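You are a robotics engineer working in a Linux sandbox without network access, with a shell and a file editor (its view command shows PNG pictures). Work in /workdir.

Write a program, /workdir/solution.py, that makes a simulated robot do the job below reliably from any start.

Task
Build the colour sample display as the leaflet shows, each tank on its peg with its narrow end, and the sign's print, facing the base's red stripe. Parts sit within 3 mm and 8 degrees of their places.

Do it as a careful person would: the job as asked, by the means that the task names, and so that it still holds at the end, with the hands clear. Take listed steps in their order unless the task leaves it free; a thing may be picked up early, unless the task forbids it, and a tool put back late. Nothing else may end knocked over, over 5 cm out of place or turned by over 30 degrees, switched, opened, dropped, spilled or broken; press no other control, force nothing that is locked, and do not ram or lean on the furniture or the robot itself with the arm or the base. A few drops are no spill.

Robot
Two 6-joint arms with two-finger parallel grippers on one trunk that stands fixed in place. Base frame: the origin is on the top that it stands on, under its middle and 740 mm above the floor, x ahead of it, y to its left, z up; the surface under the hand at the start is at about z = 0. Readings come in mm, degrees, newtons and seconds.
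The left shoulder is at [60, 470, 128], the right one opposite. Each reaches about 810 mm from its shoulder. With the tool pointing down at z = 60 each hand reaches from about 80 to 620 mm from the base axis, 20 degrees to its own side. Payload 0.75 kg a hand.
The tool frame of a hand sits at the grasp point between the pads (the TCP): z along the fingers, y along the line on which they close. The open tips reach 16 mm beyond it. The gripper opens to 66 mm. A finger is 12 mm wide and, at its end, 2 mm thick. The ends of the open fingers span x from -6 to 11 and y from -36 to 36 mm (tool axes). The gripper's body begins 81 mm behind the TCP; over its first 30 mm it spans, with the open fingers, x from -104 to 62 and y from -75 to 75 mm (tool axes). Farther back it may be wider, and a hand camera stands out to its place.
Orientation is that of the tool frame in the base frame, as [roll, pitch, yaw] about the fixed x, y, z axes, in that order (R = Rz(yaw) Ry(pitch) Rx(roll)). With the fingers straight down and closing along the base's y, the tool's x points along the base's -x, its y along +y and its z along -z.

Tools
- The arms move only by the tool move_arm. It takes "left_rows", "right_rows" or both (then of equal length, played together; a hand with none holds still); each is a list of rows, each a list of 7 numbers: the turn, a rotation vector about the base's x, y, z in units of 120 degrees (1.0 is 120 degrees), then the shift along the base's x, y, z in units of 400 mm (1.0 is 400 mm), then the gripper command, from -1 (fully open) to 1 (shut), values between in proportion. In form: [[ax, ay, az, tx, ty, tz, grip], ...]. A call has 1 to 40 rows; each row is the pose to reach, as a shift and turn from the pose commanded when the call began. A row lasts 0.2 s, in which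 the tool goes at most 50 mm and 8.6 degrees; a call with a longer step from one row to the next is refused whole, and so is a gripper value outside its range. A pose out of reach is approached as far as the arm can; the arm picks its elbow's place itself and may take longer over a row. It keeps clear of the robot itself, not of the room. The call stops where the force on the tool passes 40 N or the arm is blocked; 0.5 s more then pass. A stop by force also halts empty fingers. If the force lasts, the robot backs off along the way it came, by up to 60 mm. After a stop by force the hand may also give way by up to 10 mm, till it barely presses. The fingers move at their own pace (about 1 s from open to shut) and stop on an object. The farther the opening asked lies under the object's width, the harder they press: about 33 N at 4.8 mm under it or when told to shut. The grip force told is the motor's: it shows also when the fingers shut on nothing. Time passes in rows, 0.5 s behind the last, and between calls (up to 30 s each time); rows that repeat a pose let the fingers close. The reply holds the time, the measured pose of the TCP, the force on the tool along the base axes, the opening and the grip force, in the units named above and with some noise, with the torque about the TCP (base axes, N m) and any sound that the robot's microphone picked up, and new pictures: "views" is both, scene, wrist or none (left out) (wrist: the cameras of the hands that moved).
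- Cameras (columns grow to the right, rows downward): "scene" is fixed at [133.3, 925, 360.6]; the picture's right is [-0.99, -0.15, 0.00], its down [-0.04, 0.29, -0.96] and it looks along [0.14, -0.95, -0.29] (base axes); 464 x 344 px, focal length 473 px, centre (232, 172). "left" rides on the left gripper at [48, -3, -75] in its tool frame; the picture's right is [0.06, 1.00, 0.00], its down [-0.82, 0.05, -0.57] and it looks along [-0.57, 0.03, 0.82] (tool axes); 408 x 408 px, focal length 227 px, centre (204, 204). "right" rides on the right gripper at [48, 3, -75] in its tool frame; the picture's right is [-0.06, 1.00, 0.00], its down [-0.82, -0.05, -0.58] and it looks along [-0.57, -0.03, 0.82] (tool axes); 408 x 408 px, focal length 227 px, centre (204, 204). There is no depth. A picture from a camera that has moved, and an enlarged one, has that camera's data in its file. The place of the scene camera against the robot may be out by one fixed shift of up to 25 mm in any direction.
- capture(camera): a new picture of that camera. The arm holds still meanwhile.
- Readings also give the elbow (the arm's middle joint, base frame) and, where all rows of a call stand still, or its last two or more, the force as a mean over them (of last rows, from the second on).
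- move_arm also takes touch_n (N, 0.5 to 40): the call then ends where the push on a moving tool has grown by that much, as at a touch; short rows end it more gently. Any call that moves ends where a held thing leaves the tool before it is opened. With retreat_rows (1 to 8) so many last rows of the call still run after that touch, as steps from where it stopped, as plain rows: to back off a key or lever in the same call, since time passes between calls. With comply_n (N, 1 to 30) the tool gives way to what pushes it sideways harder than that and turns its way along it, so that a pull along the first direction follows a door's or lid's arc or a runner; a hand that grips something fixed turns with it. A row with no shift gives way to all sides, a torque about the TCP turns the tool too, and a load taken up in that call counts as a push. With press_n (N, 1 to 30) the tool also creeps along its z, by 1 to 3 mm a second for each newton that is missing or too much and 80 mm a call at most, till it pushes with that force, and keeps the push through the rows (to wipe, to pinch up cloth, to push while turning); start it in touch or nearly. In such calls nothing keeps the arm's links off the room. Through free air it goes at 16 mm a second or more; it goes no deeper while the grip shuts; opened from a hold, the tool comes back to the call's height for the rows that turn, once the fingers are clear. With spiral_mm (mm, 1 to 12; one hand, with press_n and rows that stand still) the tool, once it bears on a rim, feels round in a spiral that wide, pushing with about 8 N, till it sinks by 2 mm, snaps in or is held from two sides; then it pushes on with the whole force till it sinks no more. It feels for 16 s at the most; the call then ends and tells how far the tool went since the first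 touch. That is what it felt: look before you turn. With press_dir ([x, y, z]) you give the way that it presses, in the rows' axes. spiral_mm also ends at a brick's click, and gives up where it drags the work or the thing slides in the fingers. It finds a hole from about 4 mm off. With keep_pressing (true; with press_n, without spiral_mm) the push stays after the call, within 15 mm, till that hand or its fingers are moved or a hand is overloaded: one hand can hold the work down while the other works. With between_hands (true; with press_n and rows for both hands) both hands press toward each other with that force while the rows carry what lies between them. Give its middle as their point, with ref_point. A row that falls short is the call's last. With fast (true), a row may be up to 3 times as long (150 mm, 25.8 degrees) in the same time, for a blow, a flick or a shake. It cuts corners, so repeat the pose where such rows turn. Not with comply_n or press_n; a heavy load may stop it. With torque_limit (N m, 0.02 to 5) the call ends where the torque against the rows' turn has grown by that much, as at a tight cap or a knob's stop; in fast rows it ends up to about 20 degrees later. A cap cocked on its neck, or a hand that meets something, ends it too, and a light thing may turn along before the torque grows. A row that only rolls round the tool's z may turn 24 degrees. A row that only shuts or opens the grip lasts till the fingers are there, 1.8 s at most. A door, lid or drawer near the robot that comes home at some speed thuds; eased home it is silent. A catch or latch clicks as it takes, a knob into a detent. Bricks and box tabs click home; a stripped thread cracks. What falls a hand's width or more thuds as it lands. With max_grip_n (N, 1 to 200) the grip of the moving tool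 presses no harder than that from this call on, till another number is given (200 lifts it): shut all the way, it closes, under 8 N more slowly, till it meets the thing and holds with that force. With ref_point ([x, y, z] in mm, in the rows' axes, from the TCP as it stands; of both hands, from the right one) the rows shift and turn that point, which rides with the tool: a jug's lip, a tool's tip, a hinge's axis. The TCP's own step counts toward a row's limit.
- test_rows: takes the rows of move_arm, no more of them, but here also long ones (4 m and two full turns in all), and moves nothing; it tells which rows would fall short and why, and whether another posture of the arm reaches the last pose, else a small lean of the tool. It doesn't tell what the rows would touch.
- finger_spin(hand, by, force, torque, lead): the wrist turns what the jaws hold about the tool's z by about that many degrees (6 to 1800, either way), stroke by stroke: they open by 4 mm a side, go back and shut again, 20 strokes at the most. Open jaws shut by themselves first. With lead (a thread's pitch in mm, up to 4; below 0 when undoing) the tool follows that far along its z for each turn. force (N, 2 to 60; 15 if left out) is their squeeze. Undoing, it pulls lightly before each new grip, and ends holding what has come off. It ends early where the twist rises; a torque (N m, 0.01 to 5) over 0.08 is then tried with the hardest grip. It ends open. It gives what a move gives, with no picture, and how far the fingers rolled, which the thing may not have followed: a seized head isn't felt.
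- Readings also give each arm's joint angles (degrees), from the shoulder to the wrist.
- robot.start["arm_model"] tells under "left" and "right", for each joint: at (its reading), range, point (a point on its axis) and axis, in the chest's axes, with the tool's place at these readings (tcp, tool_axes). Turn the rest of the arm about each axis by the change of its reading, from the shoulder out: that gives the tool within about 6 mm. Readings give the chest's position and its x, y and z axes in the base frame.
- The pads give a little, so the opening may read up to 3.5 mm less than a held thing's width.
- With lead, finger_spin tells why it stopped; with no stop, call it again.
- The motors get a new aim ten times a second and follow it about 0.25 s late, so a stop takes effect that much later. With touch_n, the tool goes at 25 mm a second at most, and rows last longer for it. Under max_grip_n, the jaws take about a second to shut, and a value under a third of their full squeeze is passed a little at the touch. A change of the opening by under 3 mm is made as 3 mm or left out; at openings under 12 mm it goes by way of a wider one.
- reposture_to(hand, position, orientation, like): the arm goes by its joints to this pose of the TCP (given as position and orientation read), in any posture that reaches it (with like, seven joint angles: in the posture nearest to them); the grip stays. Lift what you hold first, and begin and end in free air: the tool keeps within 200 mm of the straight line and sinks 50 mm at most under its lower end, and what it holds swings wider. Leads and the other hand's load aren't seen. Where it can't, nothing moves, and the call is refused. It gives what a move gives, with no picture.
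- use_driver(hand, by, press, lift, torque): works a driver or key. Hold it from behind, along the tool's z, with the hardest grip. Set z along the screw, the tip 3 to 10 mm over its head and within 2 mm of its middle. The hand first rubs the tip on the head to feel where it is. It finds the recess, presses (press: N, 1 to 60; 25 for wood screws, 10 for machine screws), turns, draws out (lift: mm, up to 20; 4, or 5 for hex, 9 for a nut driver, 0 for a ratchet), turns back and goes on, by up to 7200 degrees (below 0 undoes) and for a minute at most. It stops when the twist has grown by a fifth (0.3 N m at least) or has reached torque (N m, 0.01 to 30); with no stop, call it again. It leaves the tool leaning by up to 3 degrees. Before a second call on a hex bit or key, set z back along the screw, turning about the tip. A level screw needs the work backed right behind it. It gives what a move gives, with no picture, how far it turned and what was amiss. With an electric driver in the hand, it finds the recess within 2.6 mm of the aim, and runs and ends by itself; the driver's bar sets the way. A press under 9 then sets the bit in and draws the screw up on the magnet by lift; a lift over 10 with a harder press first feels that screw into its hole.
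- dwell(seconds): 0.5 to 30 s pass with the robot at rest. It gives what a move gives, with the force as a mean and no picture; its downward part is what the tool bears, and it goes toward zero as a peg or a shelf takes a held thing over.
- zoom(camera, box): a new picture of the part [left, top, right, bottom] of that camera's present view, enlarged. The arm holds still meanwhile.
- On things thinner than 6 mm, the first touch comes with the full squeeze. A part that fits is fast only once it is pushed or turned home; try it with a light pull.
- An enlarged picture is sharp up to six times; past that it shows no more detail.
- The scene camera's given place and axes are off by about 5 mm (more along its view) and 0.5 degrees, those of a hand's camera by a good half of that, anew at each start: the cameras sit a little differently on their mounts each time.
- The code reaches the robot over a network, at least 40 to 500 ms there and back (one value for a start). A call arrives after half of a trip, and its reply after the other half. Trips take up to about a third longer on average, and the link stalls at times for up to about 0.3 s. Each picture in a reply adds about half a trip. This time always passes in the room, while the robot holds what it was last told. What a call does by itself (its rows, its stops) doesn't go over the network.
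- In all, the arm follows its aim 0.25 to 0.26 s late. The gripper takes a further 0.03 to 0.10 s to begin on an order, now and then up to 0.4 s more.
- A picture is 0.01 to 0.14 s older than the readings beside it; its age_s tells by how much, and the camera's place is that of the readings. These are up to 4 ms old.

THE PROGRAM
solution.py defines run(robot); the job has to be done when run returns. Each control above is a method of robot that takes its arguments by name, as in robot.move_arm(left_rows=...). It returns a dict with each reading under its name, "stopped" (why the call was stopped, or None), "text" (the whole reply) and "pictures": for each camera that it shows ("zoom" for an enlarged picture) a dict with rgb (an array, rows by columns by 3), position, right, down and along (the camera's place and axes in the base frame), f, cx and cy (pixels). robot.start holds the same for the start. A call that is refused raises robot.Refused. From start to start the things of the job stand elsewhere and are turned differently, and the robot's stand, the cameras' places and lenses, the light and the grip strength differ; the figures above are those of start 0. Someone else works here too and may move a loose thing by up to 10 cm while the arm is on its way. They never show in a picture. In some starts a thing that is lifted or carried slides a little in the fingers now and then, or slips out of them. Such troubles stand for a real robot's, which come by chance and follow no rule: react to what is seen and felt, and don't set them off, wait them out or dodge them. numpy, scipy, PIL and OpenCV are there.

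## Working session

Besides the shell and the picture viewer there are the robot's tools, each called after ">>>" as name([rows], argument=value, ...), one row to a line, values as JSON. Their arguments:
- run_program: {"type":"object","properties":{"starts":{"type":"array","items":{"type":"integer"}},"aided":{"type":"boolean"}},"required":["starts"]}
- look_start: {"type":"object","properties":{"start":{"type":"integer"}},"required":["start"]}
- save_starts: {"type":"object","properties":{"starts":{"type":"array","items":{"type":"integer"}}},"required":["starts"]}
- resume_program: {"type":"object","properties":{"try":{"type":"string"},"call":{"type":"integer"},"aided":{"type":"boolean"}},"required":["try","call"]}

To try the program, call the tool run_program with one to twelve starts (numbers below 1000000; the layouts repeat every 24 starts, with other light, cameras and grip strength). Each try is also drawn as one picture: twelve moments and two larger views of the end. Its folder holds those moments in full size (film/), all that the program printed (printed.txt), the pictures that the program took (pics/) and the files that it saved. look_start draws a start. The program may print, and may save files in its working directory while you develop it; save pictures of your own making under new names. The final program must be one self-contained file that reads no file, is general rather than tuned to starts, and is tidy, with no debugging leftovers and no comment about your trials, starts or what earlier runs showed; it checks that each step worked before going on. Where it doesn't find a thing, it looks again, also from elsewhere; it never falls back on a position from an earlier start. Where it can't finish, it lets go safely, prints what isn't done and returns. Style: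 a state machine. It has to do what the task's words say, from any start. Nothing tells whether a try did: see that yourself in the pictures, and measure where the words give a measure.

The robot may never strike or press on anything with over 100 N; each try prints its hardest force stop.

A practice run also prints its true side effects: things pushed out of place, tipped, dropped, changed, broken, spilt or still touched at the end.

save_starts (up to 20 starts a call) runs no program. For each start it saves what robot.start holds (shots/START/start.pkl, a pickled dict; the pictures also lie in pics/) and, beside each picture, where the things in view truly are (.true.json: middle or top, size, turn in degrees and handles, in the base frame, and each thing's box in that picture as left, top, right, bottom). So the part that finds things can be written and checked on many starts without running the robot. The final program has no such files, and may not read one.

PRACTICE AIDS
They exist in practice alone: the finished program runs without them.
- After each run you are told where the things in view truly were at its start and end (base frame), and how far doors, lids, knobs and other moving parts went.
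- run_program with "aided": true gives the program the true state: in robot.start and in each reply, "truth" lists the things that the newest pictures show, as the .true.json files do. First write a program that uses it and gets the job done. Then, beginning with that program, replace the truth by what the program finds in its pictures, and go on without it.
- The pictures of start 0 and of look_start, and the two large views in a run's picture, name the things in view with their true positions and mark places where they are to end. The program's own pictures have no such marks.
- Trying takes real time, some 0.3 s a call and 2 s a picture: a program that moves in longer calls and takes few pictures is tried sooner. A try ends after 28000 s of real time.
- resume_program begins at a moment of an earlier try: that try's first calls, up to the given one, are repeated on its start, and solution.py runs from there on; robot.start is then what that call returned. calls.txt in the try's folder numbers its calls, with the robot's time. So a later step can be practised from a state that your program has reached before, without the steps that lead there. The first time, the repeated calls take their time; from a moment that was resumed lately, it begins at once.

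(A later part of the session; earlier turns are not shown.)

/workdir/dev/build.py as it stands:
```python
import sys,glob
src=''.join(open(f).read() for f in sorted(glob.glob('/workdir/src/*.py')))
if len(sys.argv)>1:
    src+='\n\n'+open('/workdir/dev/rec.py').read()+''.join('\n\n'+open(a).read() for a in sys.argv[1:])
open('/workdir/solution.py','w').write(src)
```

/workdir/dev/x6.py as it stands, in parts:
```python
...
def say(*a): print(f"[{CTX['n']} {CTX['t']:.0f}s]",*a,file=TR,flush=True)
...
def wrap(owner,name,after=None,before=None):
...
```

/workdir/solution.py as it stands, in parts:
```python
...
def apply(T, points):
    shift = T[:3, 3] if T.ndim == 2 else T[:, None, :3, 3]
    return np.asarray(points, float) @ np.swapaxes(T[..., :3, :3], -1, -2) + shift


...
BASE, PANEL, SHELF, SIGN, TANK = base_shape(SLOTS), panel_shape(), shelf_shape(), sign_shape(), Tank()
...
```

View /workdir/tmp/sheet.png

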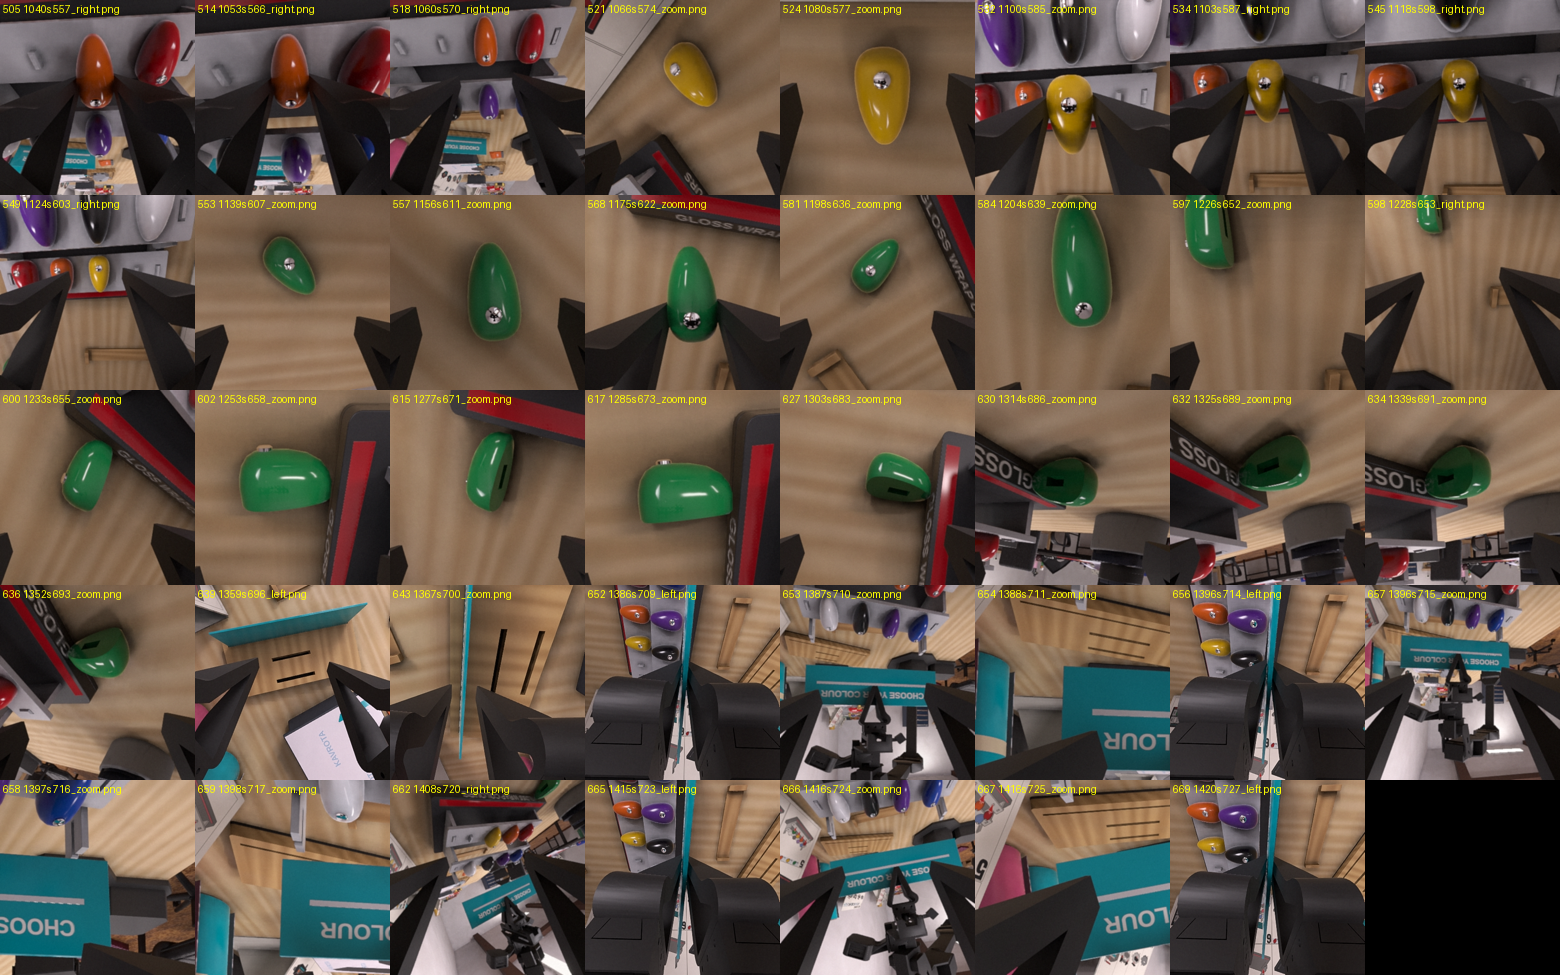

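```bash
cd /workdir && ls -lt dev | head -40; for f in dev/x7.py dev/x8.py dev/x9.py dev/x10.py; do echo "### $f"; cat $f; done; cat dev/rec.py dev/fake.py
```

```text
total 400
-rw-r--r-- 1 agent agent  948 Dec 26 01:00 sheet.py
-rw-r--r-- 1 agent agent 5811 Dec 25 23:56 x6.py
-rw-r--r-- 1 agent agent 3414 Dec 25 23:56 e1.py
-rw-r--r-- 1 agent agent  782 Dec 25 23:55 w2.py
-rw-r--r-- 1 agent agent  449 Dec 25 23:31 x11.py
-rw-r--r-- 1 agent agent 1045 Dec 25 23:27 w1.py
-rw-r--r-- 1 agent agent  598 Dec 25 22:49 lastpics.py
-rw-r--r-- 1 agent agent  602 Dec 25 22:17 f3.py
-rw-r--r-- 1 agent agent 1051 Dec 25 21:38 v6.py
-rw-r--r-- 1 agent agent  576 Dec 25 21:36 v5.py
-rw-r--r-- 1 agent agent  584 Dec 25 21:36 v4.py
-rw-r--r-- 1 agent agent  406 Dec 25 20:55 f2.py
-rw-r--r-- 1 agent agent  608 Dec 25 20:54 v3.py
-rw-r--r-- 1 agent agent  909 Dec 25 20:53 v2.py
-rw-r--r-- 1 agent agent  580 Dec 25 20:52 v1.py
-rw-r--r-- 1 agent agent  489 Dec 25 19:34 u3.py
-rw-r--r-- 1 agent agent  779 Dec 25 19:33 u2.py
-rw-r--r-- 1 agent agent  875 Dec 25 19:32 u1.py
-rw-r--r-- 1 agent agent 1076 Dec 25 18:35 sl3.py
-rw-r--r-- 1 agent agent  945 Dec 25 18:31 sl2.py
-rw-r--r-- 1 agent agent  793 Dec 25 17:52 p5.py
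-rw-r--r-- 1 agent agent 1090 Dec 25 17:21 x10.py
-rw-r--r-- 1 agent agent 1360 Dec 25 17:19 q4.py
-rw-r--r-- 1 agent agent  578 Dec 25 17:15 p4.py
-rw-r--r-- 1 agent agent  896 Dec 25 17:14 p3.py
-rw-r--r-- 1 agent agent  555 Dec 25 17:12 sl.py
-rw-r--r-- 1 agent agent 1653 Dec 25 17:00 c5.py
-rw-r--r-- 1 agent agent  725 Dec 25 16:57 c4.py
-rw-r--r-- 1 agent agent  104 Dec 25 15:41 x9.py
-rw-r--r-- 1 agent agent  730 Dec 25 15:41 x8.py
-rw-r--r-- 1 agent agent  966 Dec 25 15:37 q3.py
-rw-r--r-- 1 agent agent 2075 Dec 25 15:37 q1.py
-rw-r--r-- 1 agent agent  544 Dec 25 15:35 u7.py
-rw-r--r-- 1 agent agent  890 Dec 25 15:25 u6.py
-rw-r--r-- 1 agent agent  413 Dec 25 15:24 u5.py
-rw-r--r-- 1 agent agent  704 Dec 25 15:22 u4.py
-rw-r--r-- 1 agent agent 1364 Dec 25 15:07 s6.py
-rw-r--r-- 1 agent agent 1354 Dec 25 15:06 s5.py
-rw-r--r-- 1 agent agent 1492 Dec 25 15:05 s4.py
### dev/x7.py
def collide(robot,b):
    c=b.cell;a=c.right;a.follow(PARKED[None]);out=[];rng=c.rng
    for i in range(100000):
        if len(out)>=1100: break
        if len(out)<700: r,az=rng.uniform(105,200),rng.uniform(-50,110)*RAD;p=a.shoulder*(1,1,0)+(r*np.cos(az),r*np.sin(az),rng.uniform(5,220))
        else: p=rng.uniform((40,-220,5),(200,60,250))
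        T=pose(p,upright(rng.uniform(-180,180),rng.uniform(-45,55),rng.uniform(-35,35)))
        if a.room(T)<3: continue
        x=difference(T,a.forward(a.aim))/([120]*3+[400]*3)
        try: r=robot._r.test_rows(right_rows=[[*map(float,x),-1.0]])
        except robot.Refused as e: say(e);continue
        out.append((T,a.inverse(T),r['text']))
    pickle.dump(out,open('collide.pkl','wb'))
def drops(robot,b):
    c=b.cell;rng=np.random.default_rng(int(robot.start['left_position'][0]*10))
    def true(part): return next((t for t in CTX['last'].get('truth') or [] if part.colour+' sample' in t['name']),None)
    for part in c.tanks:
        for trial in range(4):
            try:
                b.part=part
                if not b.scout.find(part): break
                hs=[(a,b.planner.usable(a,part,part.T,FITTINGS[TANK].holds[0])) for a in c.arms];hs=[(a,h) for a,h in hs if len(h.poses)]
                if not hs: break
                a,h=min(hs,key=lambda x:x[1].costs[0]);b.hands.pick(part,h.hold(a))
                spot=next(T for T in b.planner.spots(part,[a]) if b.planner.can_leave(a,part,T) and gaps(placed(T[None],np.zeros((1,4))),c.obstacles(part),99)[0]>45)
                for _ in range(50):
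                    tool=nudge(shifted(spot@a.grasp,rng.uniform(70,130)*Z),np.r_[rng.normal(0,12+12*trial,2),0,0,0,0])
                    if a.room(tool)>5 and c.clearance(a,a.joints_for(tool)[None])[0]>10: break
                b.hands.reach(a,tool);a.way_out=None;T0=part.body[1];b.hands.let_go(a);robot.dwell(seconds=2);part.T=spot
                t=None
                for k in range(3):
                    qs=c.viewpoints(a,part.T[None,:3,3],(300,420) if t is None else (170,330),40)
                    v=c.look_from_best(a,qs,lambda cam:rng.random(),None if t is None else round_about(part,25));t=true(part) or t
                    if t: part.T=pose(np.array(t['centre'])*(1,1,0),rz(t['yaw']))
                    if t and t['tilt']<10: break
                say('DROP',part.name,f'h {T0[2,3]:.0f} tilt {tilt_of(T0):.0f}',t,t and norm(t['centre'][:2]-T0[:2,3]))
                if t is None or t['tilt']>10:
                    for k in range(3):
                        c.look_from_best(a,c.viewpoints(a,part.T[None,:3,3],(170,330),40),lambda cam:rng.random(),round_about(part,25))
                        robot.note('fallen',c.things.index(part),CTX['n'],true(part))
                    break
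            except (Setback,StopIteration) as e:
                say('setback',e)
                for a in c.arms:
                    if a.part: b.hands.let_go(a)
                    b.hands.withdraw(a)
def hook(robot,b):
    if abs(robot.start['left_position'][0]-287.5)<0.3 and abs(robot.start['right_position'][0]-318.2)<0.3: b.survey=lambda:collide(robot,b)
    else: b.choose_part=lambda:drops(robot,b)
HOOKS={'cell':hook}
### dev/x8.py
def forced(robot,b,which):
    c=b.cell;rng=np.random.default_rng(int(robot.start['left_position'][0]*10+robot.start['right_position'][0]*1000));todo=which(c,rng);pick=Hands.pick
    def picked(s,part,hold):
        pick(s,part,hold);a=hold.arm
        if part in todo:
            todo.remove(part)
            for _ in range(50):
                tool=nudge(shifted(a.tool,rng.uniform(0,55)*Z),np.r_[rng.normal(0,14 if part.shape is TANK else 3,2),0,rng.normal(0,10,2),0])
                if a.room(tool)>3 and c.clearance(a,a.joints_for(tool)[None])[0]>6: a.go(tool,0.5);break
            say('FORCED DROP',part.name,P(part.body[1]));a.set_opening(opening_for(hold.width));a.set_opening(0);s.check_grip(a)
    Hands.pick=picked
### dev/x9.py
HOOKS={'cell':lambda robot,b:forced(robot,b,lambda c,rng:[c.tanks[k] for k in rng.permutation(8)[:3]])}
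### dev/x10.py
def forced(robot,b):
    c=b.cell;rng=np.random.default_rng(int(robot.start['left_position'][0]*10+robot.start['right_position'][0]*1000));pick=Hands.pick
    c.parts=c.panels+c.shelves+[c.sign];todo=c.panels+[c.shelves[rng.integers(2)],c.sign]
    def picked(s,part,hold):
        pick(s,part,hold);a=hold.arm
        if part in todo:
            todo.remove(part);k=rng.choice([0.3,3,8])
            tool=nudge(shifted(a.tool,rng.uniform(-35,5)*Z),np.r_[rng.normal(0,k/2,2),0,rng.normal(0,k,2),0])
            if part.shape is SHELF: tool=a.tool@pose(PAD,rx(rng.choice([-35,35])))@pose(-PAD)
            if a.room(tool)>3: a.go(tool,0.5)
            say('FORCED DROP',part.name,k,P(part.body[1]));a.set_opening(hold.width+5);a.set_opening(0);s.check_grip(a)
    Hands.pick=picked
    def truth(s,*a):
        p=b.part
        if p is not None: say('   truth',[(t['centre'],t['yaw'],t['tilt']) for t in CTX['last'].get('truth') or [] if {PANEL:'side panel',SHELF:'pegged',SIGN:'header'}.get(p.shape,'?') in t['name']])
    wrap(Scout,'recognise',lambda *a:truth(*a))
HOOKS={'cell':forced}
class Recorder:
    """development only: logs every call"""
    def __init__(s, robot):
        s._r = robot; s.start = robot.start; s.Refused = robot.Refused
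        s._f = open('log.pkl', 'wb'); s._put('start', {}, robot.start)
    def _put(s, name, kw, r):
        import pickle, zlib
        d = dict(r)
        d['pictures'] = {c: {**{k: v for k, v in p.items() if k != 'rgb'}, 'crc': zlib.crc32(p['rgb'][::7, ::7].tobytes())} for c, p in r.get('pictures', {}).items()}
        pickle.dump((name, kw, d), s._f); s._f.flush()
    def note(s, *a):
        import pickle
        pickle.dump(('note', a, {}), s._f); s._f.flush()
    def __getattr__(s, name):
        def call(**kw):
            r = getattr(s._r, name)(**kw); s._put(name, kw, r); return r
        return call
"""kinematic stand-in robot for offline checks"""
from lib import *
class Fake:
    class Refused(Exception): pass
    def __init__(s,start=0):
        s.start=pickle.load(open(f'/workdir/shots/{start}/start.pkl','rb'));s.r={k:v for k,v in s.start.items()};s.calls=0;s.rows=0
        s.arms={n:Arm(s,n) for n in('left','right')};s.cmd={n:a.forward(a.aim) for n,a in s.arms.items()}
    def move_arm(s,**k):
        s.calls+=1
        for n,a in s.arms.items():
            if n+'_rows' in k:
                rows=np.array(k[n+'_rows']);s.rows+=len(rows);assert len(rows)<=40
                Ts=[s.cmd[n]]+[nudge(s.cmd[n],r[:6]*([120]*3+[400]*3)) for r in rows]
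                for A,B in zip(Ts,Ts[1:]): d=difference(A,B);assert norm(d[:3])<8.6 and norm(d[3:])<50,d
                s.cmd[n]=Ts[-1];q=a.inverse(Ts[-1]);a.q=q+SAG*a.loads(q);T=a.forward(a.q)
                s.r[n+'_position']=T[:3,3];s.r[n+'_orientation']=Rotation.from_matrix(T[:3,:3]).as_euler('xyz',degrees=True);s.r[n+'_opening']=33*(1-rows[-1][6])
        return dict(s.r,stopped=None)
    def capture(s,camera):
        a=s.arms[camera];T=a.forward(a.q)@a.nominal_mount
        return {'pictures':{camera:dict(s.start['pictures'][camera],position=T[:3,3],right=T[:3,0],down=T[:3,1],along=T[:3,2])}}
    def note(s,*a): pass
def mkview(c,p,name,opening=66,other_q=None,other_opening=66):
    a=c.left if name=='left' else c.right
    a.q=a.inverse(camT(p)@inv(a.nominal_mount));a.opening=opening
    if other_q is not None: a.other.q,a.other.opening=other_q,other_opening
    return View(a,p)
def truth(L,which=0):
    """every thing listed in the log (first sighting of each)"""
    out={}
    for n,k,r in L:
        tr=r.get('truth') or []
        for t in (tr['things'] if isinstance(tr,dict) else tr):
            key=t['name']+str(np.round(np.array(t['centre'])/8))
            out.setdefault(key,t)
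    return list(out.values())
def views_of(L,c):
    V=[];p=None
    for n,k,r in L:
        if n in('capture','zoom'): p=list(r['pictures'].values())[0];tr=r.get('truth')
        if n=='note' and k[0]=='view':
            v=mkview(c,p,k[1],k[3],k[4],k[5]);v.truth=tr;v.file=p['file'];V.append(v)
    return V
```

```bash
cd /workdir && sed -n 378,412p runs/030_start189/calls.txt | tr '\n' ';'; echo; sed -n 584,636p runs/030_start190/calls.txt | tr '\n' ';'; echo; grep -h -A14 "SETBACK" runs/02[4-7]_start*/trace.txt | grep -E "SETBACK|plan|closed" | cut -c1-160 | head -120
```

```text
378 749.8 s zoom;379 752.1 s move_arm;380 753.3 s move_arm;381 754.5 s move_arm;382 755.8 s move_arm;383 757.8 s move_arm;384 760.5 s move_arm;385 760.7 s zoom;386 781.3 s move_arm;387 781.6 s zoom;388 783.7 s move_arm;389 784.9 s move_arm;390 786.2 s move_arm;391 787.4 s move_arm;392 788.6 s move_arm;393 789.8 s move_arm;394 791.9 s move_arm;395 797.2 s move_arm;396 799.0 s move_arm;397 800.8 s move_arm;398 802.0 s move_arm;399 802.3 s zoom;400 808.6 s move_arm;401 810.0 s move_arm;402 810.3 s zoom;403 832.1 s move_arm;404 832.5 s zoom;405 859.3 s move_arm;406 859.6 s zoom;407 865.1 s move_arm;408 865.5 s zoom;409 871.6 s move_arm;410 871.9 s zoom;411 889.2 s move_arm;412 891.9 s move_arm;
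584 1204.3 s zoom;585 1206.7 s move_arm;586 1208.1 s move_arm;587 1209.5 s move_arm;588 1210.8 s move_arm;589 1212.4 s move_arm;590 1214.2 s move_arm;591 1216.2 s move_arm;592 1217.9 s move_arm;593 1219.3 s move_arm;594 1221.1 s move_arm;595 1222.6 s move_arm;596 1225.6 s move_arm;597 1226.0 s zoom;598 1228.3 s capture;599 1232.5 s move_arm;600 1233.1 s zoom;601 1252.1 s move_arm;602 1252.6 s zoom;603 1255.2 s move_arm;604 1256.5 s move_arm;605 1257.9 s move_arm;606 1259.3 s move_arm;607 1260.7 s move_arm;608 1262.0 s move_arm;609 1263.4 s move_arm;610 1265.4 s move_arm;611 1268.1 s move_arm;612 1270.3 s move_arm;613 1272.4 s move_arm;614 1276.5 s move_arm;615 1277.0 s zoom;616 1284.3 s move_arm;617 1284.8 s zoom;618 1287.4 s move_arm;619 1288.8 s move_arm;620 1290.2 s move_arm;621 1291.9 s move_arm;622 1294.0 s move_arm;623 1295.5 s move_arm;624 1297.4 s move_arm;625 1299.7 s move_arm;626 1303.0 s move_arm;627 1303.4 s zoom;628 1307.8 s move_arm;629 1313.1 s move_arm;630 1313.5 s zoom;631 1324.8 s move_arm;632 1325.2 s zoom;633 1338.1 s move_arm;634 1338.6 s zoom;635 1351.4 s move_arm;636 1351.8 s zoom;
[252 478s] !!! SETBACK the fingers did not shut on the part openings [66.0, 24.8]
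[257 486s]  plan ('16.4', 'right', 'R0', 29.5, array([ 0. ,  8. , 13.4]), 'lean 32', 'goal [ 424.1 -428.9    0. ]') 1.4s
[267 523s]   closed 28.5
[269 526s]  plan ('9.5', 'right', 'R0', 29.5, array([-0.3,  7.4, 12.1]), 'lean 32', 'goal [ 338.6 -416.6    0. ]') 0.9s
[283 547s]  plan ('3.4', 'right', 'D', 29.5, array([-0. ,  8. ,  7.9]), 'lean 10', 'goal [242.8  -3.   94. ]') 0.3s
[125 274s] !!! SETBACK the fingers did not shut on the part openings [5.3, 0.0]
[127 277s]  plan ('9.8', 'left', 'H', 6, array([-0.8, 37.4, 50.7]), 'lean 18', 'goal [ 312.8 -129.6   94. ]') 0.2s
[136 288s]   closed 5.3
[139 292s]  plan ('0.9', 'right', 'D', 6, array([ 0. , -1.6, 52. ]), 'lean 45', 'goal [ 375.5 -134.3   20. ]') 0.1s
[424 815s] !!! SETBACK stopped in row 5 (right hand): the held thing left the tool; the commanded pose is now the measured one openings [44.2, 0.0]
[432 830s]  plan ('9.9', 'right', 'R20', 52, array([1.7, 0. , 7. ]), 'lean 69', 'goal [ 474.1 -322.2    4.8]') 1.3s
[439 852s]   closed 51.0
[441 855s]  plan ('3.1', 'right', 'R20', 52, array([ 0.1, -0. ,  6.1]), 'lean 69', 'goal [ 455.8 -489.2    4.8]') 0.7s
[233 436s] !!! SETBACK stopped in row 1 (right hand): the held thing left the tool; the commanded pose is now the measured one openings [66.0, 0.0]
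[238 442s]  plan ('5.6', 'right', 'D', 29.5, array([0. , 8. , 9.5]), 'lean 40', 'goal [196.3  91.1  94.1]') 0.4s
[245 467s]   closed 27.9
[247 470s]  plan ('2.3', 'right', 'D', 29.5, array([-0. ,  7.8, 10.6]), 'lean 40', 'goal [196.3  91.1  94.1]') 0.1s
[503 978s] !!! SETBACK the fingers did not shut on the part openings [44.0, 0.0]
[511 995s]  plan ('3.6', 'right', 'D', 29.5, array([0. , 8. , 7.9]), 'lean 10', 'goal [304.7  27.3  56. ]') 0.3s
[518 1021s]   closed 27.9
[520 1024s]  plan ('2.3', 'right', 'D', 29.5, array([-0. ,  7.8,  8.2]), 'lean 10', 'goal [304.7  27.3  56. ]') 0.1s
[162 340s] !!! SETBACK stopped in row 5 (left hand): the held thing left the tool; the commanded pose is now the measured one openings [0.0, 66.1]
[166 348s]  plan ('7.4', 'left', 'D', 56, array([50. ,  0. , -3.2]), 'lean 16', 'goal [273.9  49.7  56. ]') 0.5s
[172 360s]   closed 55.5
[174 364s]  plan ('1.1', 'left', 'D', 56, array([50.3,  0.2, -1.3]), 'lean 16', 'goal [273.9  49.7  56. ]') 0.3s
[423 885s] !!! SETBACK the fingers did not shut on the part openings [65.9, 0.0]
[431 898s]  plan ('9.3', 'right', 'D', 29.5, array([0., 8., 7.]), 'lean 0', 'goal [291. -41.  56.]') 0.3s
[439 912s]   closed 27.8
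[441 915s]  plan ('5.4', 'right', 'D', 29.5, array([0. , 9. , 8.3]), 'lean 0', 'goal [291. -41.  56.]') 0.1s
[294 481s] !!! SETBACK the part is not where it was openings [66.0, 44.9]
[301 490s]  plan ('4.4', 'right', 'D', 29.5, array([-0. ,  8. ,  9.1]), 'lean 30', 'goal [320.8  11.1  94.1]') 0.2s
[309 517s]   closed 27.9
[311 520s]  plan ('2.2', 'right', 'D', 29.5, array([0. , 8.4, 9. ]), 'lean 30', 'goal [320.8  11.1  94.1]') 0.1s
[446 818s] !!! SETBACK the part has shifted too far for this hold openings [44.8, 27.8]
[447 820s]  plan ('26.6', 'right', 'R0', 29.5, array([-0. ,  9.2,  8.5]), 'lean 9', 'goal [ 471.9 -472.6    0. ]') 0.6s
[463 844s]  plan ('12.6', 'right', 'R0', 29.5, array([0. , 8. , 8.6]), 'lean 20', 'goal [119.  -96.5   0. ]') 1.0s
[471 861s]   closed 27.8
[473 865s]  plan ('12.0', 'right', 'R0', 29.5, array([0. , 8.3, 7.6]), 'lean 20', 'goal [  94.1 -161.7    0. ]') 0.4s
[445 908s] !!! SETBACK the part has left the fingers openings [44.9, 24.8]
[455 928s]  plan ('5.0', 'left', 'D', 29.5, array([-0. ,  8. ,  7.9]), 'lean 10', 'goal [233.4  63.8  56.1]') 0.4s
[462 956s]   closed 28.1
[464 960s]  plan ('2.3', 'left', 'D', 29.5, array([-0. ,  7.8,  8.6]), 'lean 10', 'goal [233.4  63.8  56.1]') 0.1s
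[234 422s] !!! SETBACK the part is not where it was openings [66.1, 44.1]
[241 433s]  plan ('19.6', 'right', 'R0', 29.5, array([ 0. ,  8. , 16.7]), 'lean 26', 'goal [101.1 130.5   0. ]') 1.7s
[248 450s]   closed 26.6
[250 453s]  plan ('11.3', 'right', 'R0', 29.5, array([ 0.4,  9.7, 16.1]), 'lean 27', 'goal [104.9 137.6   0. ]') 0.3s
[511 778s] !!! SETBACK the fingers did not shut on the part openings [65.9, 0.0]
[522 807s]  plan ('13.0', 'right', 'R0', 29.5, array([-0. ,  8. ,  9.1]), 'lean 30', 'goal [117.6 184.3   0. ]') 0.9s
[530 820s]   closed 28.1
[532 823s]  plan ('11.5', 'right', 'R0', 29.5, array([-0. ,  7.5,  8.2]), 'lean 30', 'goal [496.8 -18.5   0. ]') 0.4s
[249 447s] !!! SETBACK the part is not where it was openings [66.0, 43.9]
[257 462s]  plan ('10.3', 'right', 'R0', 29.5, array([0., 8., 7.]), 'lean 0', 'goal [263.8 -12.2   0. ]') 1.3s
[265 473s]   closed 28.1
[267 476s]  plan ('9.3', 'right', 'R0', 29.5, array([0. , 8.1, 6.9]), 'lean 0', 'goal [150.1  27.    0. ]') 0.4s
[485 843s] !!! SETBACK the fingers did not shut on the part openings [44.8, 0.0]
[495 861s]  plan ('6.4', 'left', 'D', 29.5, array([0. , 8. , 7.9]), 'lean 10', 'goal [293.3 -26.2  56. ]') 0.2s
[502 880s]   closed 28.0
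[504 884s]  plan ('6.0', 'left', 'D', 29.5, array([0. , 8.6, 8.5]), 'lean 10', 'goal [293.3 -26.2  56. ]') 0.1s
[671 1065s] !!! SETBACK the part is not home openings [18.0, 65.7]
[675 1080s]  plan ('2.1', 'left', 'D', 3, array([ 0. ,  0. , 46.1]), 'lean 30', 'goal [208.1   9.7  96.1]') 0.3s
[684 1095s]   closed 1.8
[686 1098s]  plan ('0.8', 'left', 'D', 3, array([ 0. ,  0. , 42.7]), 'lean 30', 'goal [208.1   9.7  96.1]') 0.1s
[487 868s] !!! SETBACK the fingers did not shut on the part openings [44.9, 0.0]
[495 881s]  plan ('5.6', 'left', 'D', 29.5, array([0. , 8. , 9.5]), 'lean 40', 'goal [251.   50.4  56. ]') 0.4s
[503 897s]   closed 28.1
[505 901s]  plan ('1.9', 'left', 'D', 29.5, array([ 0. ,  8.5, 10.8]), 'lean 40', 'goal [251.   50.4  56. ]') 0.1s
[354 639s] !!! SETBACK the part is not where it was openings [44.1, 44.9]
[361 653s]  plan ('3.7', 'right', 'D', 29.5, array([-0. ,  8. ,  9.1]), 'lean 30', 'goal [387.  -45.5  94. ]') 0.3s
[368 663s]   closed 27.9
[370 666s]  plan ('2.1', 'right', 'D', 29.5, array([-0. ,  7.7,  9.4]), 'lean 30', 'goal [387.  -45.5  94. ]') 0.0s
[478 779s] !!! SETBACK the fingers did not shut on the part openings [66.0, 0.0]
[486 794s]  plan ('4.2', 'right', 'D', 29.5, array([0. , 8. , 8.6]), 'lean 20', 'goal [187.  -50.5  56. ]') 0.4s
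[493 806s]   closed 27.8
[495 809s]  plan ('2.1', 'right', 'D', 29.5, array([0. , 8.3, 9.2]), 'lean 20', 'goal [187.  -50.5  56. ]') 0.1s
[376 588s] !!! SETBACK the part has shifted too far for this hold openings [65.9, 27.7]
[377 590s]  plan ('14.2', 'right', 'R0', 29.5, array([0.1, 6.5, 6. ]), 'lean 2', 'goal [ 173.8 -155.3    0. ]') 0.4s
[391 608s]  plan ('5.2', 'left', 'D', 29.5, array([-0. ,  8. ,  9.1]), 'lean 30', 'goal [335.1  17.8  56. ]') 0.4s
[401 631s]   closed 28.1
[403 634s]  plan ('1.9', 'left', 'D', 29.5, array([ 0. ,  8. , 10.2]), 'lean 30', 'goal [335.1  17.8  56. ]') 0.1s
[374 659s] !!! SETBACK the fingers did not shut on the part openings [66.0, 0.0]
[382 672s]  plan ('13.6', 'left', 'R0', 29.5, array([0. , 8. , 9.5]), 'lean 40', 'goal [116.6   1.5   0. ]') 0.8s
[393 693s]   closed 27.8
[395 696s]  plan ('9.5', 'left', 'R0', 29.5, array([-0. ,  7.3,  8.1]), 'lean 40', 'goal [135.7 -42.8   0. ]') 0.8s
[472 716s] !!! SETBACK the part has shifted too far for this hold openings [44.8, 27.7]
[473 718s]  plan ('17.3', 'right', 'R0', 29.5, array([-0.3,  6.8,  8.4]), 'lean 1', 'goal [ 505.3 -443.3    0. ]') 1.1s
[490 742s]  plan ('8.5', 'right', 'D', 29.5, array([-0. ,  8. ,  7.9]), 'lean 10', 'goal [281.7  50.1  56. ]') 0.2s
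[498 766s]   closed 27.7
[500 769s]  plan ('7.6', 'right', 'D', 29.5, array([0. , 8.6, 7.2]), 'lean 10', 'goal [281.7  50.1  56. ]') 0.1s
[127 274s] !!! SETBACK the part has shifted too far for this hold openings [5.1, 66.0]
[128 277s]  plan ('12.1', 'left', 'H', 6, array([-0.4,  7.1, 48.1]), 'lean 29', 'goal [467.2   9.   92.1]') 0.2s
[143 313s]   closed 5.1
[146 317s]  plan ('1.5', 'right', 'D', 6, array([-0. , 59.1, 51.4]), 'lean 15', 'goal [288.3 -73.8  19.9]') 0.2s
[198 373s] !!! SETBACK stopped in row 5 (left hand): the held thing left the tool; the commanded pose is now the measured one openings [0.0, 66.0]
[202 380s]  plan ('5.2', 'left', 'D', 56, array([50. ,  0. , -3.2]), 'lean 15', 'goal [273.4  13.2  94. ]') 0.9s
[210 394s]   closed 55.7
[212 397s]  plan ('1.2', 'left', 'D', 56, array([50.3,  0. , -1. ]), 'lean 15', 'goal [273.4  13.2  94. ]') 0.4s
[319 572s] !!! SETBACK the part has shifted too far for this hold openings [66.0, 27.9]
[320 573s]  plan ('12.2', 'right', 'R0', 29.5, array([-0. ,  7.3,  9.7]), 'lean 25', 'goal [ 445. -438.    0.]') 0.5s
[336 599s]  plan ('3.4', 'right', 'D', 29.5, array([0., 8., 7.]), 'lean 0', 'goal [244.5  -7.4  94. ]') 0.2s
[343 612s]   closed 27.9
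[345 615s]  plan ('2.5', 'right', 'D', 29.5, array([-0. ,  7.5,  6.5]), 'lean 0', 'goal [244.5  -7.4  94. ]') 0.0s
[379 680s] !!! SETBACK stopped in row 1 (right hand): the held thing left the tool; the commanded pose is now the measured one openings [66.0, 0.0]
[385 688s]  plan ('7.6', 'right', 'D', 29.5, array([-0. ,  8. ,  8.6]), 'lean 20', 'goal [192.2   6.8  94. ]') 0.2s
[394 701s]   closed 27.9
[396 704s]  plan ('6.3', 'right', 'D', 29.5, array([-0. ,  7.3,  7.2]), 'lean 20', 'goal [192.2   6.8  94. ]') 0.1s
[513 873s] !!! SETBACK the fingers did not shut on the part openings [66.0, 0.0]
[521 885s]  plan ('13.1', 'right', 'R0', 29.5, array([-0. ,  8. ,  9.1]), 'lean 30', 'goal [183.1 189.3   0. ]') 1.0s
[528 914s]   closed 27.9
[530 917s]  plan ('17.6', 'right', 'R0', 29.5, array([-0. ,  6.6, 10.9]), 'lean 30', 'goal [ 126.3 -102.3    0. ]') 0.5s
[532 1040s] !!! SETBACK the part has shifted too far for this hold openings [43.9, 27.8]
[533 1043s]  plan ('12.9', 'right', 'R0', 29.5, array([0.2, 7.7, 8.7]), 'lean 9', 'goal [365.5  14.7   0. ]') 0.4s
[550 1081s]  plan ('3.6', 'left', 'D', 29.5, array([0. , 8. , 7.9]), 'lean 10', 'goal [236.8  83.   56. ]') 0.4s
[559 1098s]   closed 28.1
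[561 1102s]  plan ('2.4', 'left', 'D', 29.5, array([0. , 8.1, 6.9]), 'lean 10', 'goal [236.8  83.   56. ]') 0.1s
[366 588s] !!! SETBACK the part is not where it was openings [44.9, 44.9]
[374 600s]  plan ('10.3', 'right', 'D', 29.5, array([0. , 8. , 8.6]), 'lean 20', 'goal [363.7  28.9  94. ]') 0.1s
[382 618s]   closed 27.9
[384 622s]  plan ('6.0', 'right', 'D', 29.5, array([0. , 8.1, 7.1]), 'lean 20', 'goal [363.7  28.9  94. ]') 0.0s
[350 636s] !!! SETBACK stopped in row 1 (right hand): the held thing left the tool; the commanded pose is now the measured one openings [44.8, 0.0]
[357 646s]  plan ('4.9', 'right', 'D', 29.5, array([-0. ,  8. ,  9.1]), 'lean 30', 'goal [394.1  21.8  94. ]') 0.2s
```

```bash
cd /workdir && grep -B7 -A7 "did not shut" runs/02[4-7]_start*/trace.txt | sed -E 's/^runs\/0([0-9]+)_start([0-9]+)\/trace.txt[-:]/\1_\2 /' | cut -c1-190 | head -190
```

```text
24_136 [241 457s]   confirm True
24_136 [241 457s] == find_part purple tank
24_136 [245 466s]  recognise purple tank True [ 704.4 -294.1   -0.1] y167.5 t0.4 d [ 0.2 -0.1  0.5 -1.8  1.  -0. ] q [0.82, 0.43] 1.2s
24_136 [245 466s]  plan ('18.7', 'right', 'R0', 29.5, array([ 0. ,  8. , 16.7]), 'lean 26', 'goal [95.8 57.6  0. ]') 2.3s
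24_136 [245 466s] == pick purple tank
24_136 [248 472s]  recognise purple tank True [ 703.9 -294.8   -0.1] y167.3 t0.4 d [-0.1 -0.1 -0.2 -0.4 -0.7 -0. ] q [0.83] 0.1s
24_136 [251 477s]   settle 2 steps, off 0.9 F 6.7
24_136 [252 478s] !!! SETBACK the fingers did not shut on the part openings [66.0, 24.8]
24_136 [254 481s] == find_part purple tank
24_136 [257 486s]  recognise purple tank True [ 711.1 -292.2    0.1] y161.3 t0.1 d [-0.3  0.4 -6.   7.2  2.7  0.2] q [0.79, 0.38, 0.8, 0.48, 0.62, 0.6, 0.43, 0.6, 0.49, 0.36, 0.57, 0.44, 0.4
24_136 [257 486s]  plan ('16.4', 'right', 'R0', 29.5, array([ 0. ,  8. , 13.4]), 'lean 32', 'goal [ 424.1 -428.9    0. ]') 1.4s
24_136 [257 486s] == pick purple tank
24_136 [260 515s]  recognise purple tank True [ 712.  -291.9    0.1] y160.6 t0.1 d [ 0.   0.  -0.6  0.9  0.2 -0. ] q [0.75] 0.1s
24_136 [266 522s]   settle 5 steps, off 1.0 F 3.0
24_136 [267 523s]   closed 28.5
--
24_138 [104 236s] == pick side panel
24_138 [107 242s]  recognise side panel True [377.6 429.2  23.1] y-89.5 t2.4 d [-0.2 -2.3  0.4  1.8  0.4  5.4] q [0.84] 0.5s
24_138 [111 248s]   settle 3 steps, off 1.9 F 2.9
24_138 [112 249s]   closed 5.3
24_138 [114 252s]  plan ('10.1', 'left', 'H', 6, array([-0. , 31.8, 49.8]), 'lean 15', 'goal [ 339.  -159.4  102.1]') 0.2s
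24_138 [114 252s] == hand_over side panel
24_138 [124 273s]   settle 3 steps, off 1.2 F 1.4
24_138 [125 274s] !!! SETBACK the fingers did not shut on the part openings [5.3, 0.0]
24_138 [127 277s]  plan ('9.8', 'left', 'H', 6, array([-0.8, 37.4, 50.7]), 'lean 18', 'goal [ 312.8 -129.6   94. ]') 0.2s
24_138 [127 277s] == hand_over side panel
24_138 [135 287s]   settle 3 steps, off 1.3 F 1.8
24_138 [136 288s]   closed 5.3
24_138 [139 292s]  plan ('0.9', 'right', 'D', 6, array([ 0. , -1.6, 52. ]), 'lean 45', 'goal [ 375.5 -134.3   20. ]') 0.1s
24_138 [139 292s] == seat side panel
24_138 [145 314s]   observer True 1.9s
--
24_142 [492 947s]   confirm True
24_142 [492 947s] == find_part yellow tank
24_142 [495 952s]  recognise yellow tank True [436.5 -89.1  -0. ] y-86.1 t0.1 d [ 0.  -0.2  2.1  0.1 -0.1  0.1] q [0.78, 0.54, 0.82, 0.69, 0.65, 0.69, 0.66, 0.69, 0.59, 0.53, 0.57, 0.5, 0.57
24_142 [495 952s]  plan ('3.5', 'right', 'D', 29.5, array([0. , 8. , 8.6]), 'lean 20', 'goal [304.7  27.3  56. ]') 0.3s
24_142 [495 952s] == pick yellow tank
24_142 [498 972s]  recognise yellow tank True [436.8 -88.6   0. ] y-86.7 t0.1 d [-0.  -0.  -0.5  0.3  0.5  0. ] q [0.84] 0.1s
24_142 [502 977s]   settle 3 steps, off 1.3 F 1.9
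24_142 [503 978s] !!! SETBACK the fingers did not shut on the part openings [44.0, 0.0]
24_142 [505 982s] == find_part yellow tank
24_142 [508 987s]  recognise yellow tank False [436.8 -88.6   0. ] y-86.7 t0.1 d [0. 0. 0. 0. 0. 0.] q [0.01, 0.01] 1.3s
24_142 [509 987s]  identify yellow tank [354.4 -95.   -0. ] y-93.8 t0.1 2.2s
24_142 [511 995s]  recognise yellow tank True [353.4 -94.4   0.1] y-87.7 t0.2 d [ 0.3 -0.   6.2 -1.   0.6  0.2] q [0.81, 0.52, 0.82, 0.6, 0.65, 0.61, 0.6, 0.64, 0.63, 0.51, 0.6, 0.59, 0.44, 
24_142 [511 995s]  plan ('3.6', 'right', 'D', 29.5, array([0. , 8. , 7.9]), 'lean 10', 'goal [304.7  27.3  56. ]') 0.3s
24_142 [511 995s] == pick yellow tank
24_142 [514 1015s]  recognise yellow tank True [352.8 -94.8   0.2] y-87.7 t0.2 d [ 0.   0.  -0.  -0.6 -0.4  0. ] q [0.87] 0.1s
--
24_146 [410 857s]   confirm True
24_146 [410 857s] == find_part orange tank
24_146 [415 867s]  recognise orange tank True [ 464.  -126.8   -0.1] y-70.8 t0.6 d [-0.   0.   0.1 -1.2  1.3 -0. ] q [0.78, 0.5] 1.2s
24_146 [415 867s]  plan ('3.4', 'right', 'D', 29.5, array([0., 8., 7.]), 'lean 0', 'goal [291. -41.  56.]') 0.3s
24_146 [415 867s] == pick orange tank
24_146 [418 875s]  recognise orange tank True [ 467.  -127.6   -0. ] y-70.3 t0.7 d [ 0.   0.   0.6  3.  -0.8  0. ] q [0.86] 0.5s
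24_146 [422 883s]   settle 3 steps, off 0.4 F -1.6
24_146 [423 885s] !!! SETBACK the fingers did not shut on the part openings [65.9, 0.0]
24_146 [425 888s] == find_part orange tank
24_146 [428 892s]  recognise orange tank False [ 467.  -127.6   -0. ] y-70.3 t0.7 d [0. 0. 0. 0. 0. 0.] q [0.02, 0.01] 1.5s
24_146 [429 892s]  identify orange tank [ 476.7 -190.     0. ] y-60.4 t0.2 0.8s
24_146 [431 898s]  recognise orange tank True [ 476.7 -190.9   -0. ] y-60.3 t0.1 d [ 0.   0.1  0.1 -0.  -0.9 -0. ] q [0.89, 0.49] 0.7s
24_146 [431 898s]  plan ('9.3', 'right', 'D', 29.5, array([0., 8., 7.]), 'lean 0', 'goal [291. -41.  56.]') 0.3s
24_146 [431 898s] == pick orange tank
24_146 [434 903s]  recognise orange tank True [ 476.9 -191.    -0. ] y-60.4 t0.1 d [-0.  -0.  -0.2  0.2 -0.1  0. ] q [0.81] 0.1s
--
25_153 [499 758s]   confirm True
25_153 [499 758s] == find_part green tank
25_153 [504 766s]  recognise green tank True [ 296.3 -424.2   -0.2] y-9.9 t0.2 d [-0.   0.2 -4.3 -1.2  0.5 -0.2] q [0.85, 0.44] 0.9s
25_153 [504 766s]  plan ('8.6', 'right', 'D', 29.5, array([-0. ,  8. ,  7.9]), 'lean 10', 'goal [208.1  69.5  56.2]') 0.3s
25_153 [504 766s] == pick green tank
25_153 [507 773s]  recognise green tank True [ 296.2 -423.8   -0.2] y-10.3 t0.2 d [ 0.  -0.  -0.4 -0.   0.4  0. ] q [0.76] 0.1s
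25_153 [510 777s]   settle 2 steps, off 1.2 F 2.7
25_153 [511 778s] !!! SETBACK the fingers did not shut on the part openings [65.9, 0.0]
25_153 [513 781s] == find_part green tank
25_153 [516 785s]  recognise green tank False [ 296.2 -423.8   -0.2] y-10.3 t0.2 d [0. 0. 0. 0. 0. 0.] q [0.09, 0.08] 1.4s
25_153 [517 785s]  identify green tank [ 246.8 -398.7   -0.1] y43.5 t0.2 3.9s
25_153 [519 794s]  recognise green tank False [ 246.8 -398.7   -0.1] y43.5 t0.2 d [0. 0. 0. 0. 0. 0.] q [0.43, 0.32, 0.43, 0.3, 0.35, 0.34, 0.39, 0.28, 0.28, 0.32, 0.38, 0.26, 0.28, 0.28, 0.
25_153 [520 794s]  identify green tank [ 238.9 -400.6    0. ] y-21.7 t0.5 0.7s
25_153 [522 807s]  recognise green tank True [ 237.8 -400.9   -0. ] y-21.3 t0.5 d [ 0.1 -0.1  0.4 -1.1 -0.3 -0. ] q [0.88, 0.51] 0.7s
25_153 [522 807s]  plan ('13.0', 'right', 'R0', 29.5, array([-0. ,  8. ,  9.1]), 'lean 30', 'goal [117.6 184.3   0. ]') 0.9s
--
25_156 [475 828s]   confirm True
25_156 [475 828s] == find_part orange tank
25_156 [478 833s]  recognise orange tank True [434.8 -45.2  -0.1] y17.3 t0.5 d [-0.   0.   0.1  0.6 -0.  -0. ] q [0.83, 0.45] 0.6s
25_156 [478 833s]  plan ('3.9', 'right', 'D', 29.5, array([0. , 8. , 7.9]), 'lean 10', 'goal [293.3 -26.2  56. ]') 0.3s
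25_156 [478 833s] == pick orange tank
25_156 [481 838s]  recognise orange tank True [434.8 -44.7  -0.1] y16.5 t0.5 d [-0.   0.  -0.7 -0.   0.5 -0. ] q [0.86] 0.1s
25_156 [484 842s]   settle 2 steps, off 2.0 F 3.9
25_156 [485 843s] !!! SETBACK the fingers did not shut on the part openings [44.8, 0.0]
25_156 [487 846s] == find_part orange tank
25_156 [490 850s]  recognise orange tank False [434.8 -44.7  -0.1] y16.5 t0.5 d [0. 0. 0. 0. 0. 0.] q [0.03, 0.09] 1.0s
25_156 [491 850s]  identify orange tank [446.8  31.8   0. ] y6.1 t0.2 0.7s
25_156 [495 861s]  recognise orange tank True [447.3  34.    0. ] y12.3 t0.1 d [0.1 0.1 6.1 0.5 2.2 0. ] q [0.86, 0.49, 0.84, 0.68, 0.61, 0.62, 0.55, 0.52, 0.47, 0.5, 0.67, 0.53, 0.54, 0.5, 
25_156 [495 861s]  plan ('6.4', 'left', 'D', 29.5, array([0. , 8. , 7.9]), 'lean 10', 'goal [293.3 -26.2  56. ]') 0.2s
25_156 [495 861s] == pick orange tank
25_156 [498 875s]  recognise orange tank True [447.5  34.1   0. ] y11.9 t0.1 d [ 0.  -0.  -0.4  0.2  0.2  0. ] q [0.9] 0.1s
--
26_161 [477 852s]   confirm True
26_161 [477 852s] == find_part orange tank
26_161 [479 856s]  recognise orange tank True [  52.6 -188.4   -0. ] y150.2 t0.1 d [-0.  -0.   1.8 -0.7  0.   0.1] q [0.79, 0.56] 0.6s
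26_161 [479 856s]  plan ('3.5', 'right', 'D', 29.5, array([0. , 8. , 8.6]), 'lean 20', 'goal [251.   50.4  56. ]') 0.4s
26_161 [479 856s] == pick orange tank
26_161 [482 861s]  recognise orange tank True [  52.7 -188.4   -0. ] y151.1 t0.1 d [ 0.   0.   0.8  0.1 -0.  -0. ] q [0.8] 0.1s
26_161 [486 867s]   settle 3 steps, off 1.0 F 3.7
26_161 [487 868s] !!! SETBACK the fingers did not shut on the part openings [44.9, 0.0]
26_161 [489 872s] == find_part orange tank
26_161 [492 875s]  recognise orange tank False [  52.7 -188.4   -0. ] y151.1 t0.1 d [0. 0. 0. 0. 0. 0.] q [0.01, 0.0] 1.0s
26_161 [493 875s]  identify orange tank [ 113.1 -192.8    0. ] y148.5 t0.1 0.7s
26_161 [495 881s]  recognise orange tank True [ 113.3 -191.7    0. ] y148.4 t0.2 d [ 0.1  0.2 -0.1  0.3  1.  -0. ] q [0.93, 0.55] 0.4s
26_161 [495 881s]  plan ('5.6', 'left', 'D', 29.5, array([0. , 8. , 9.5]), 'lean 40', 'goal [251.   50.4  56. ]') 0.4s
26_161 [495 881s] == pick orange tank
26_161 [498 890s]  recognise orange tank True [ 112.7 -190.2   -0. ] y148.2 t0.2 d [-0.   0.  -0.3 -0.6  1.5 -0.1] q [0.76] 0.3s
--
26_163 [467 759s]   confirm True
26_163 [467 759s] == find_part yellow tank
26_163 [471 767s]  recognise yellow tank True [ 466.3 -369.5    0. ] y-54.0 t0.2 d [-0.1  0.   1.6  0.1  0.7 -0. ] q [0.93, 0.56] 0.7s
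26_163 [471 767s]  plan ('3.1', 'right', 'D', 29.5, array([0., 8., 7.]), 'lean 0', 'goal [187.  -50.5  56. ]') 0.3s
26_163 [471 767s] == pick yellow tank
26_163 [474 774s]  recognise yellow tank True [ 466.1 -369.5    0.1] y-55.3 t0.2 d [-0.   0.  -1.4 -0.2  0.   0.1] q [0.9] 0.1s
26_163 [477 778s]   settle 2 steps, off 1.0 F 0.5
26_163 [478 779s] !!! SETBACK the fingers did not shut on the part openings [66.0, 0.0]
26_163 [480 782s] == find_part yellow tank
26_163 [483 788s]  recognise yellow tank False [ 466.1 -369.5    0.1] y-55.3 t0.2 d [0. 0. 0. 0. 0. 0.] q [0.08, 0.1] 1.5s
26_163 [484 788s]  identify yellow tank [ 414.8 -401.7    0. ] y-56.2 t0.1 1.9s
26_163 [486 794s]  recognise yellow tank True [ 415.2 -401.4    0.1] y-54.7 t0.3 d [ 0.2 -0.1  1.5  0.3  0.3  0.1] q [0.9, 0.49] 0.6s
26_163 [486 794s]  plan ('4.2', 'right', 'D', 29.5, array([0. , 8. , 8.6]), 'lean 20', 'goal [187.  -50.5  56. ]') 0.4s
26_163 [486 794s] == pick yellow tank
26_163 [489 800s]  recognise yellow tank True [ 414.3 -401.7    0.2] y-53.4 t0.2 d [-0.  -0.   1.3 -0.8 -0.3  0. ] q [0.82] 0.1s
--
27_172 [362 636s]   confirm True
27_172 [362 636s] == find_part white tank
27_172 [367 644s]  recognise white tank True [ 465.7 -109.6    0.1] y-129.3 t0.3 d [-0.   0.   0.3 -1.4 -0.3  0.1] q [0.79, 0.57] 0.6s
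27_172 [367 644s]  plan ('3.9', 'right', 'D', 29.5, array([0., 8., 7.]), 'lean 0', 'goal [333.3 -97.9  94.2]') 0.2s
27_172 [367 644s] == pick white tank
27_172 [370 653s]  recognise white tank True [ 466.8 -109.     0.2] y-130.1 t0.3 d [ 0.   0.  -0.8  1.1  0.6  0.1] q [0.81] 0.1s
27_172 [373 658s]   settle 2 steps, off 1.3 F 1.6
27_172 [374 659s] !!! SETBACK the fingers did not shut on the part openings [66.0, 0.0]
27_172 [376 662s] == find_part white tank
27_172 [379 667s]  recognise white tank False [ 466.8 -109.     0.2] y-130.1 t0.3 d [0. 0. 0. 0. 0. 0.] q [0.0, 0.0] 1.3s
27_172 [380 667s]  identify white tank [529.9 -45.1   0. ] y-118.7 t0.1 1.1s
27_172 [382 672s]  recognise white tank True [528.9 -45.7   0.2] y-122.0 t0.0 d [-0.   0.1 -3.2 -0.9 -0.6  0.1] q [0.87, 0.46] 0.7s
27_172 [382 672s]  plan ('13.6', 'left', 'R0', 29.5, array([0. , 8. , 9.5]), 'lean 40', 'goal [116.6   1.5   0. ]') 0.8s
27_172 [382 672s] == pick white tank
27_172 [386 683s]  recognise white tank True [526.9 -44.4   0.1] y-120.2 t0.0 d [ 0.   0.   1.7 -2.   1.3 -0. ] q [0.8] 0.4s
--
27_177 [498 845s]   confirm True
27_177 [498 845s] == find_part yellow tank
27_177 [503 855s]  recognise yellow tank True [ 528.9 -265.5    0.1] y154.9 t0.5 d [ 0.  -0.  -0.8  1.   0.2  0.1] q [0.88, 0.61] 0.7s
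27_177 [503 855s]  plan ('8.5', 'right', 'D', 29.5, array([-0. ,  8. ,  7.9]), 'lean 10', 'goal [261.1  55.3  56.1]') 0.3s
27_177 [503 855s] == pick yellow tank
27_177 [506 863s]  recognise yellow tank True [ 528.6 -265.1    0.2] y153.9 t0.5 d [-0.  -0.  -1.  -0.2  0.4  0. ] q [0.8] 0.1s
27_177 [512 871s]   settle 5 steps, off 1.2 F -0.5
27_177 [513 873s] !!! SETBACK the fingers did not shut on the part openings [66.0, 0.0]
27_177 [515 876s] == find_part yellow tank
27_177 [518 880s]  recognise yellow tank False [ 528.6 -265.1    0.2] y153.9 t0.5 d [0. 0. 0. 0. 0. 0.] q [0.0, 0.0] 1.5s
27_177 [519 880s]  identify yellow tank [ 537.3 -164.2   -0.1] y161.5 t0.7 0.9s
27_177 [521 885s]  recognise yellow tank True [ 537.6 -164.7    0.1] y156.9 t0.1 d [-0.7  0.1 -4.5  0.3 -0.5  0.2] q [0.82, 0.5, 0.85, 0.66, 0.69, 0.63, 0.59, 0.64, 0.59, 0.49, 0.57, 0.55, 0
27_177 [521 885s]  plan ('13.1', 'right', 'R0', 29.5, array([-0. ,  8. ,  9.1]), 'lean 30', 'goal [183.1 189.3   0. ]') 1.0s
27_177 [521 885s] == pick yellow tank
27_177 [524 908s]  recognise yellow tank True [ 537.6 -165.2    0.2] y156.4 t0.0 d [ 0.   0.  -0.6 -0.  -0.6  0.1] q [0.92] 0.1s
--
27_183 [231 382s]   confirm True
27_183 [231 382s] == find_part blue tank
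27_183 [233 386s]  recognise blue tank True [ 232.4 -335.1    0.1] y69.3 t0.4 d [-0.1 -0.   2.9  1.7  0.5 -0. ] q [0.78, 0.44] 0.6s
27_183 [233 386s]  plan ('3.4', 'right', 'D', 29.5, array([-0. ,  8. ,  7.9]), 'lean 10', 'goal [209.8 -81.5  93.8]') 0.3s
27_183 [233 386s] == pick blue tank
27_183 [236 392s]  recognise blue tank True [ 231.  -335.4    0.1] y69.9 t0.3 d [ 0.   0.   0.5 -1.5 -0.3  0.1] q [0.9] 0.5s
27_183 [239 396s]   settle 2 steps, off 0.9 F 3.3
27_183 [240 398s] !!! SETBACK the fingers did not shut on the part openings [66.0, 0.0]
27_183 [242 400s] == find_part blue tank
27_183 [245 404s]  recognise blue tank False [ 231.  -335.4    0.1] y69.9 t0.3 d [0. 0. 0. 0. 0. 0.] q [0.0, 0.01] 1.4s
27_183 [246 404s]  identify blue tank [ 164.6 -355.9    0. ] y63.0 t0.1 0.9s
27_183 [248 409s]  recognise blue tank True [ 165.2 -355.6   -0.2] y64.5 t0.1 d [-0.1  0.   1.5  0.6  0.4 -0.2] q [0.87, 0.51] 0.9s
27_183 [248 409s]  plan ('12.7', 'right', 'D', 29.5, array([-0. ,  8. ,  9.6]), 'lean 50', 'goal [209.8 -81.5  93.8]') 0.2s
27_183 [248 409s] == pick blue tank
27_183 [251 418s]  recognise blue tank True [ 167.4 -357.1   -0.3] y66.7 t0.1 d [-0.  -0.   2.1  2.1 -1.6 -0.1] q [0.65] 0.5s
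```

```bash
cd /workdir && cp solution.py tmp/solution_030.py && cat > dev/x12.py <<'EOF'
def with_truth(robot,b):
    def truth(s,*a):
        p=b.part
        if p is not None and p.shape is TANK and b.scout.wary: say('   truth',[(t['centre'],t['yaw'],t['tilt']) for t in CTX['last'].get('truth') or [] if p.colour+' sample' in t['name']],'believed',None if p.T is None else apply(p.T,TANK.middle))
    wrap(Scout,'recognise',lambda *a:truth(*a))
HOOKS={'cell':with_truth}
EOF
python3 dev/build.py dev/x6.py dev/x12.py
```

```text
(no output)
```

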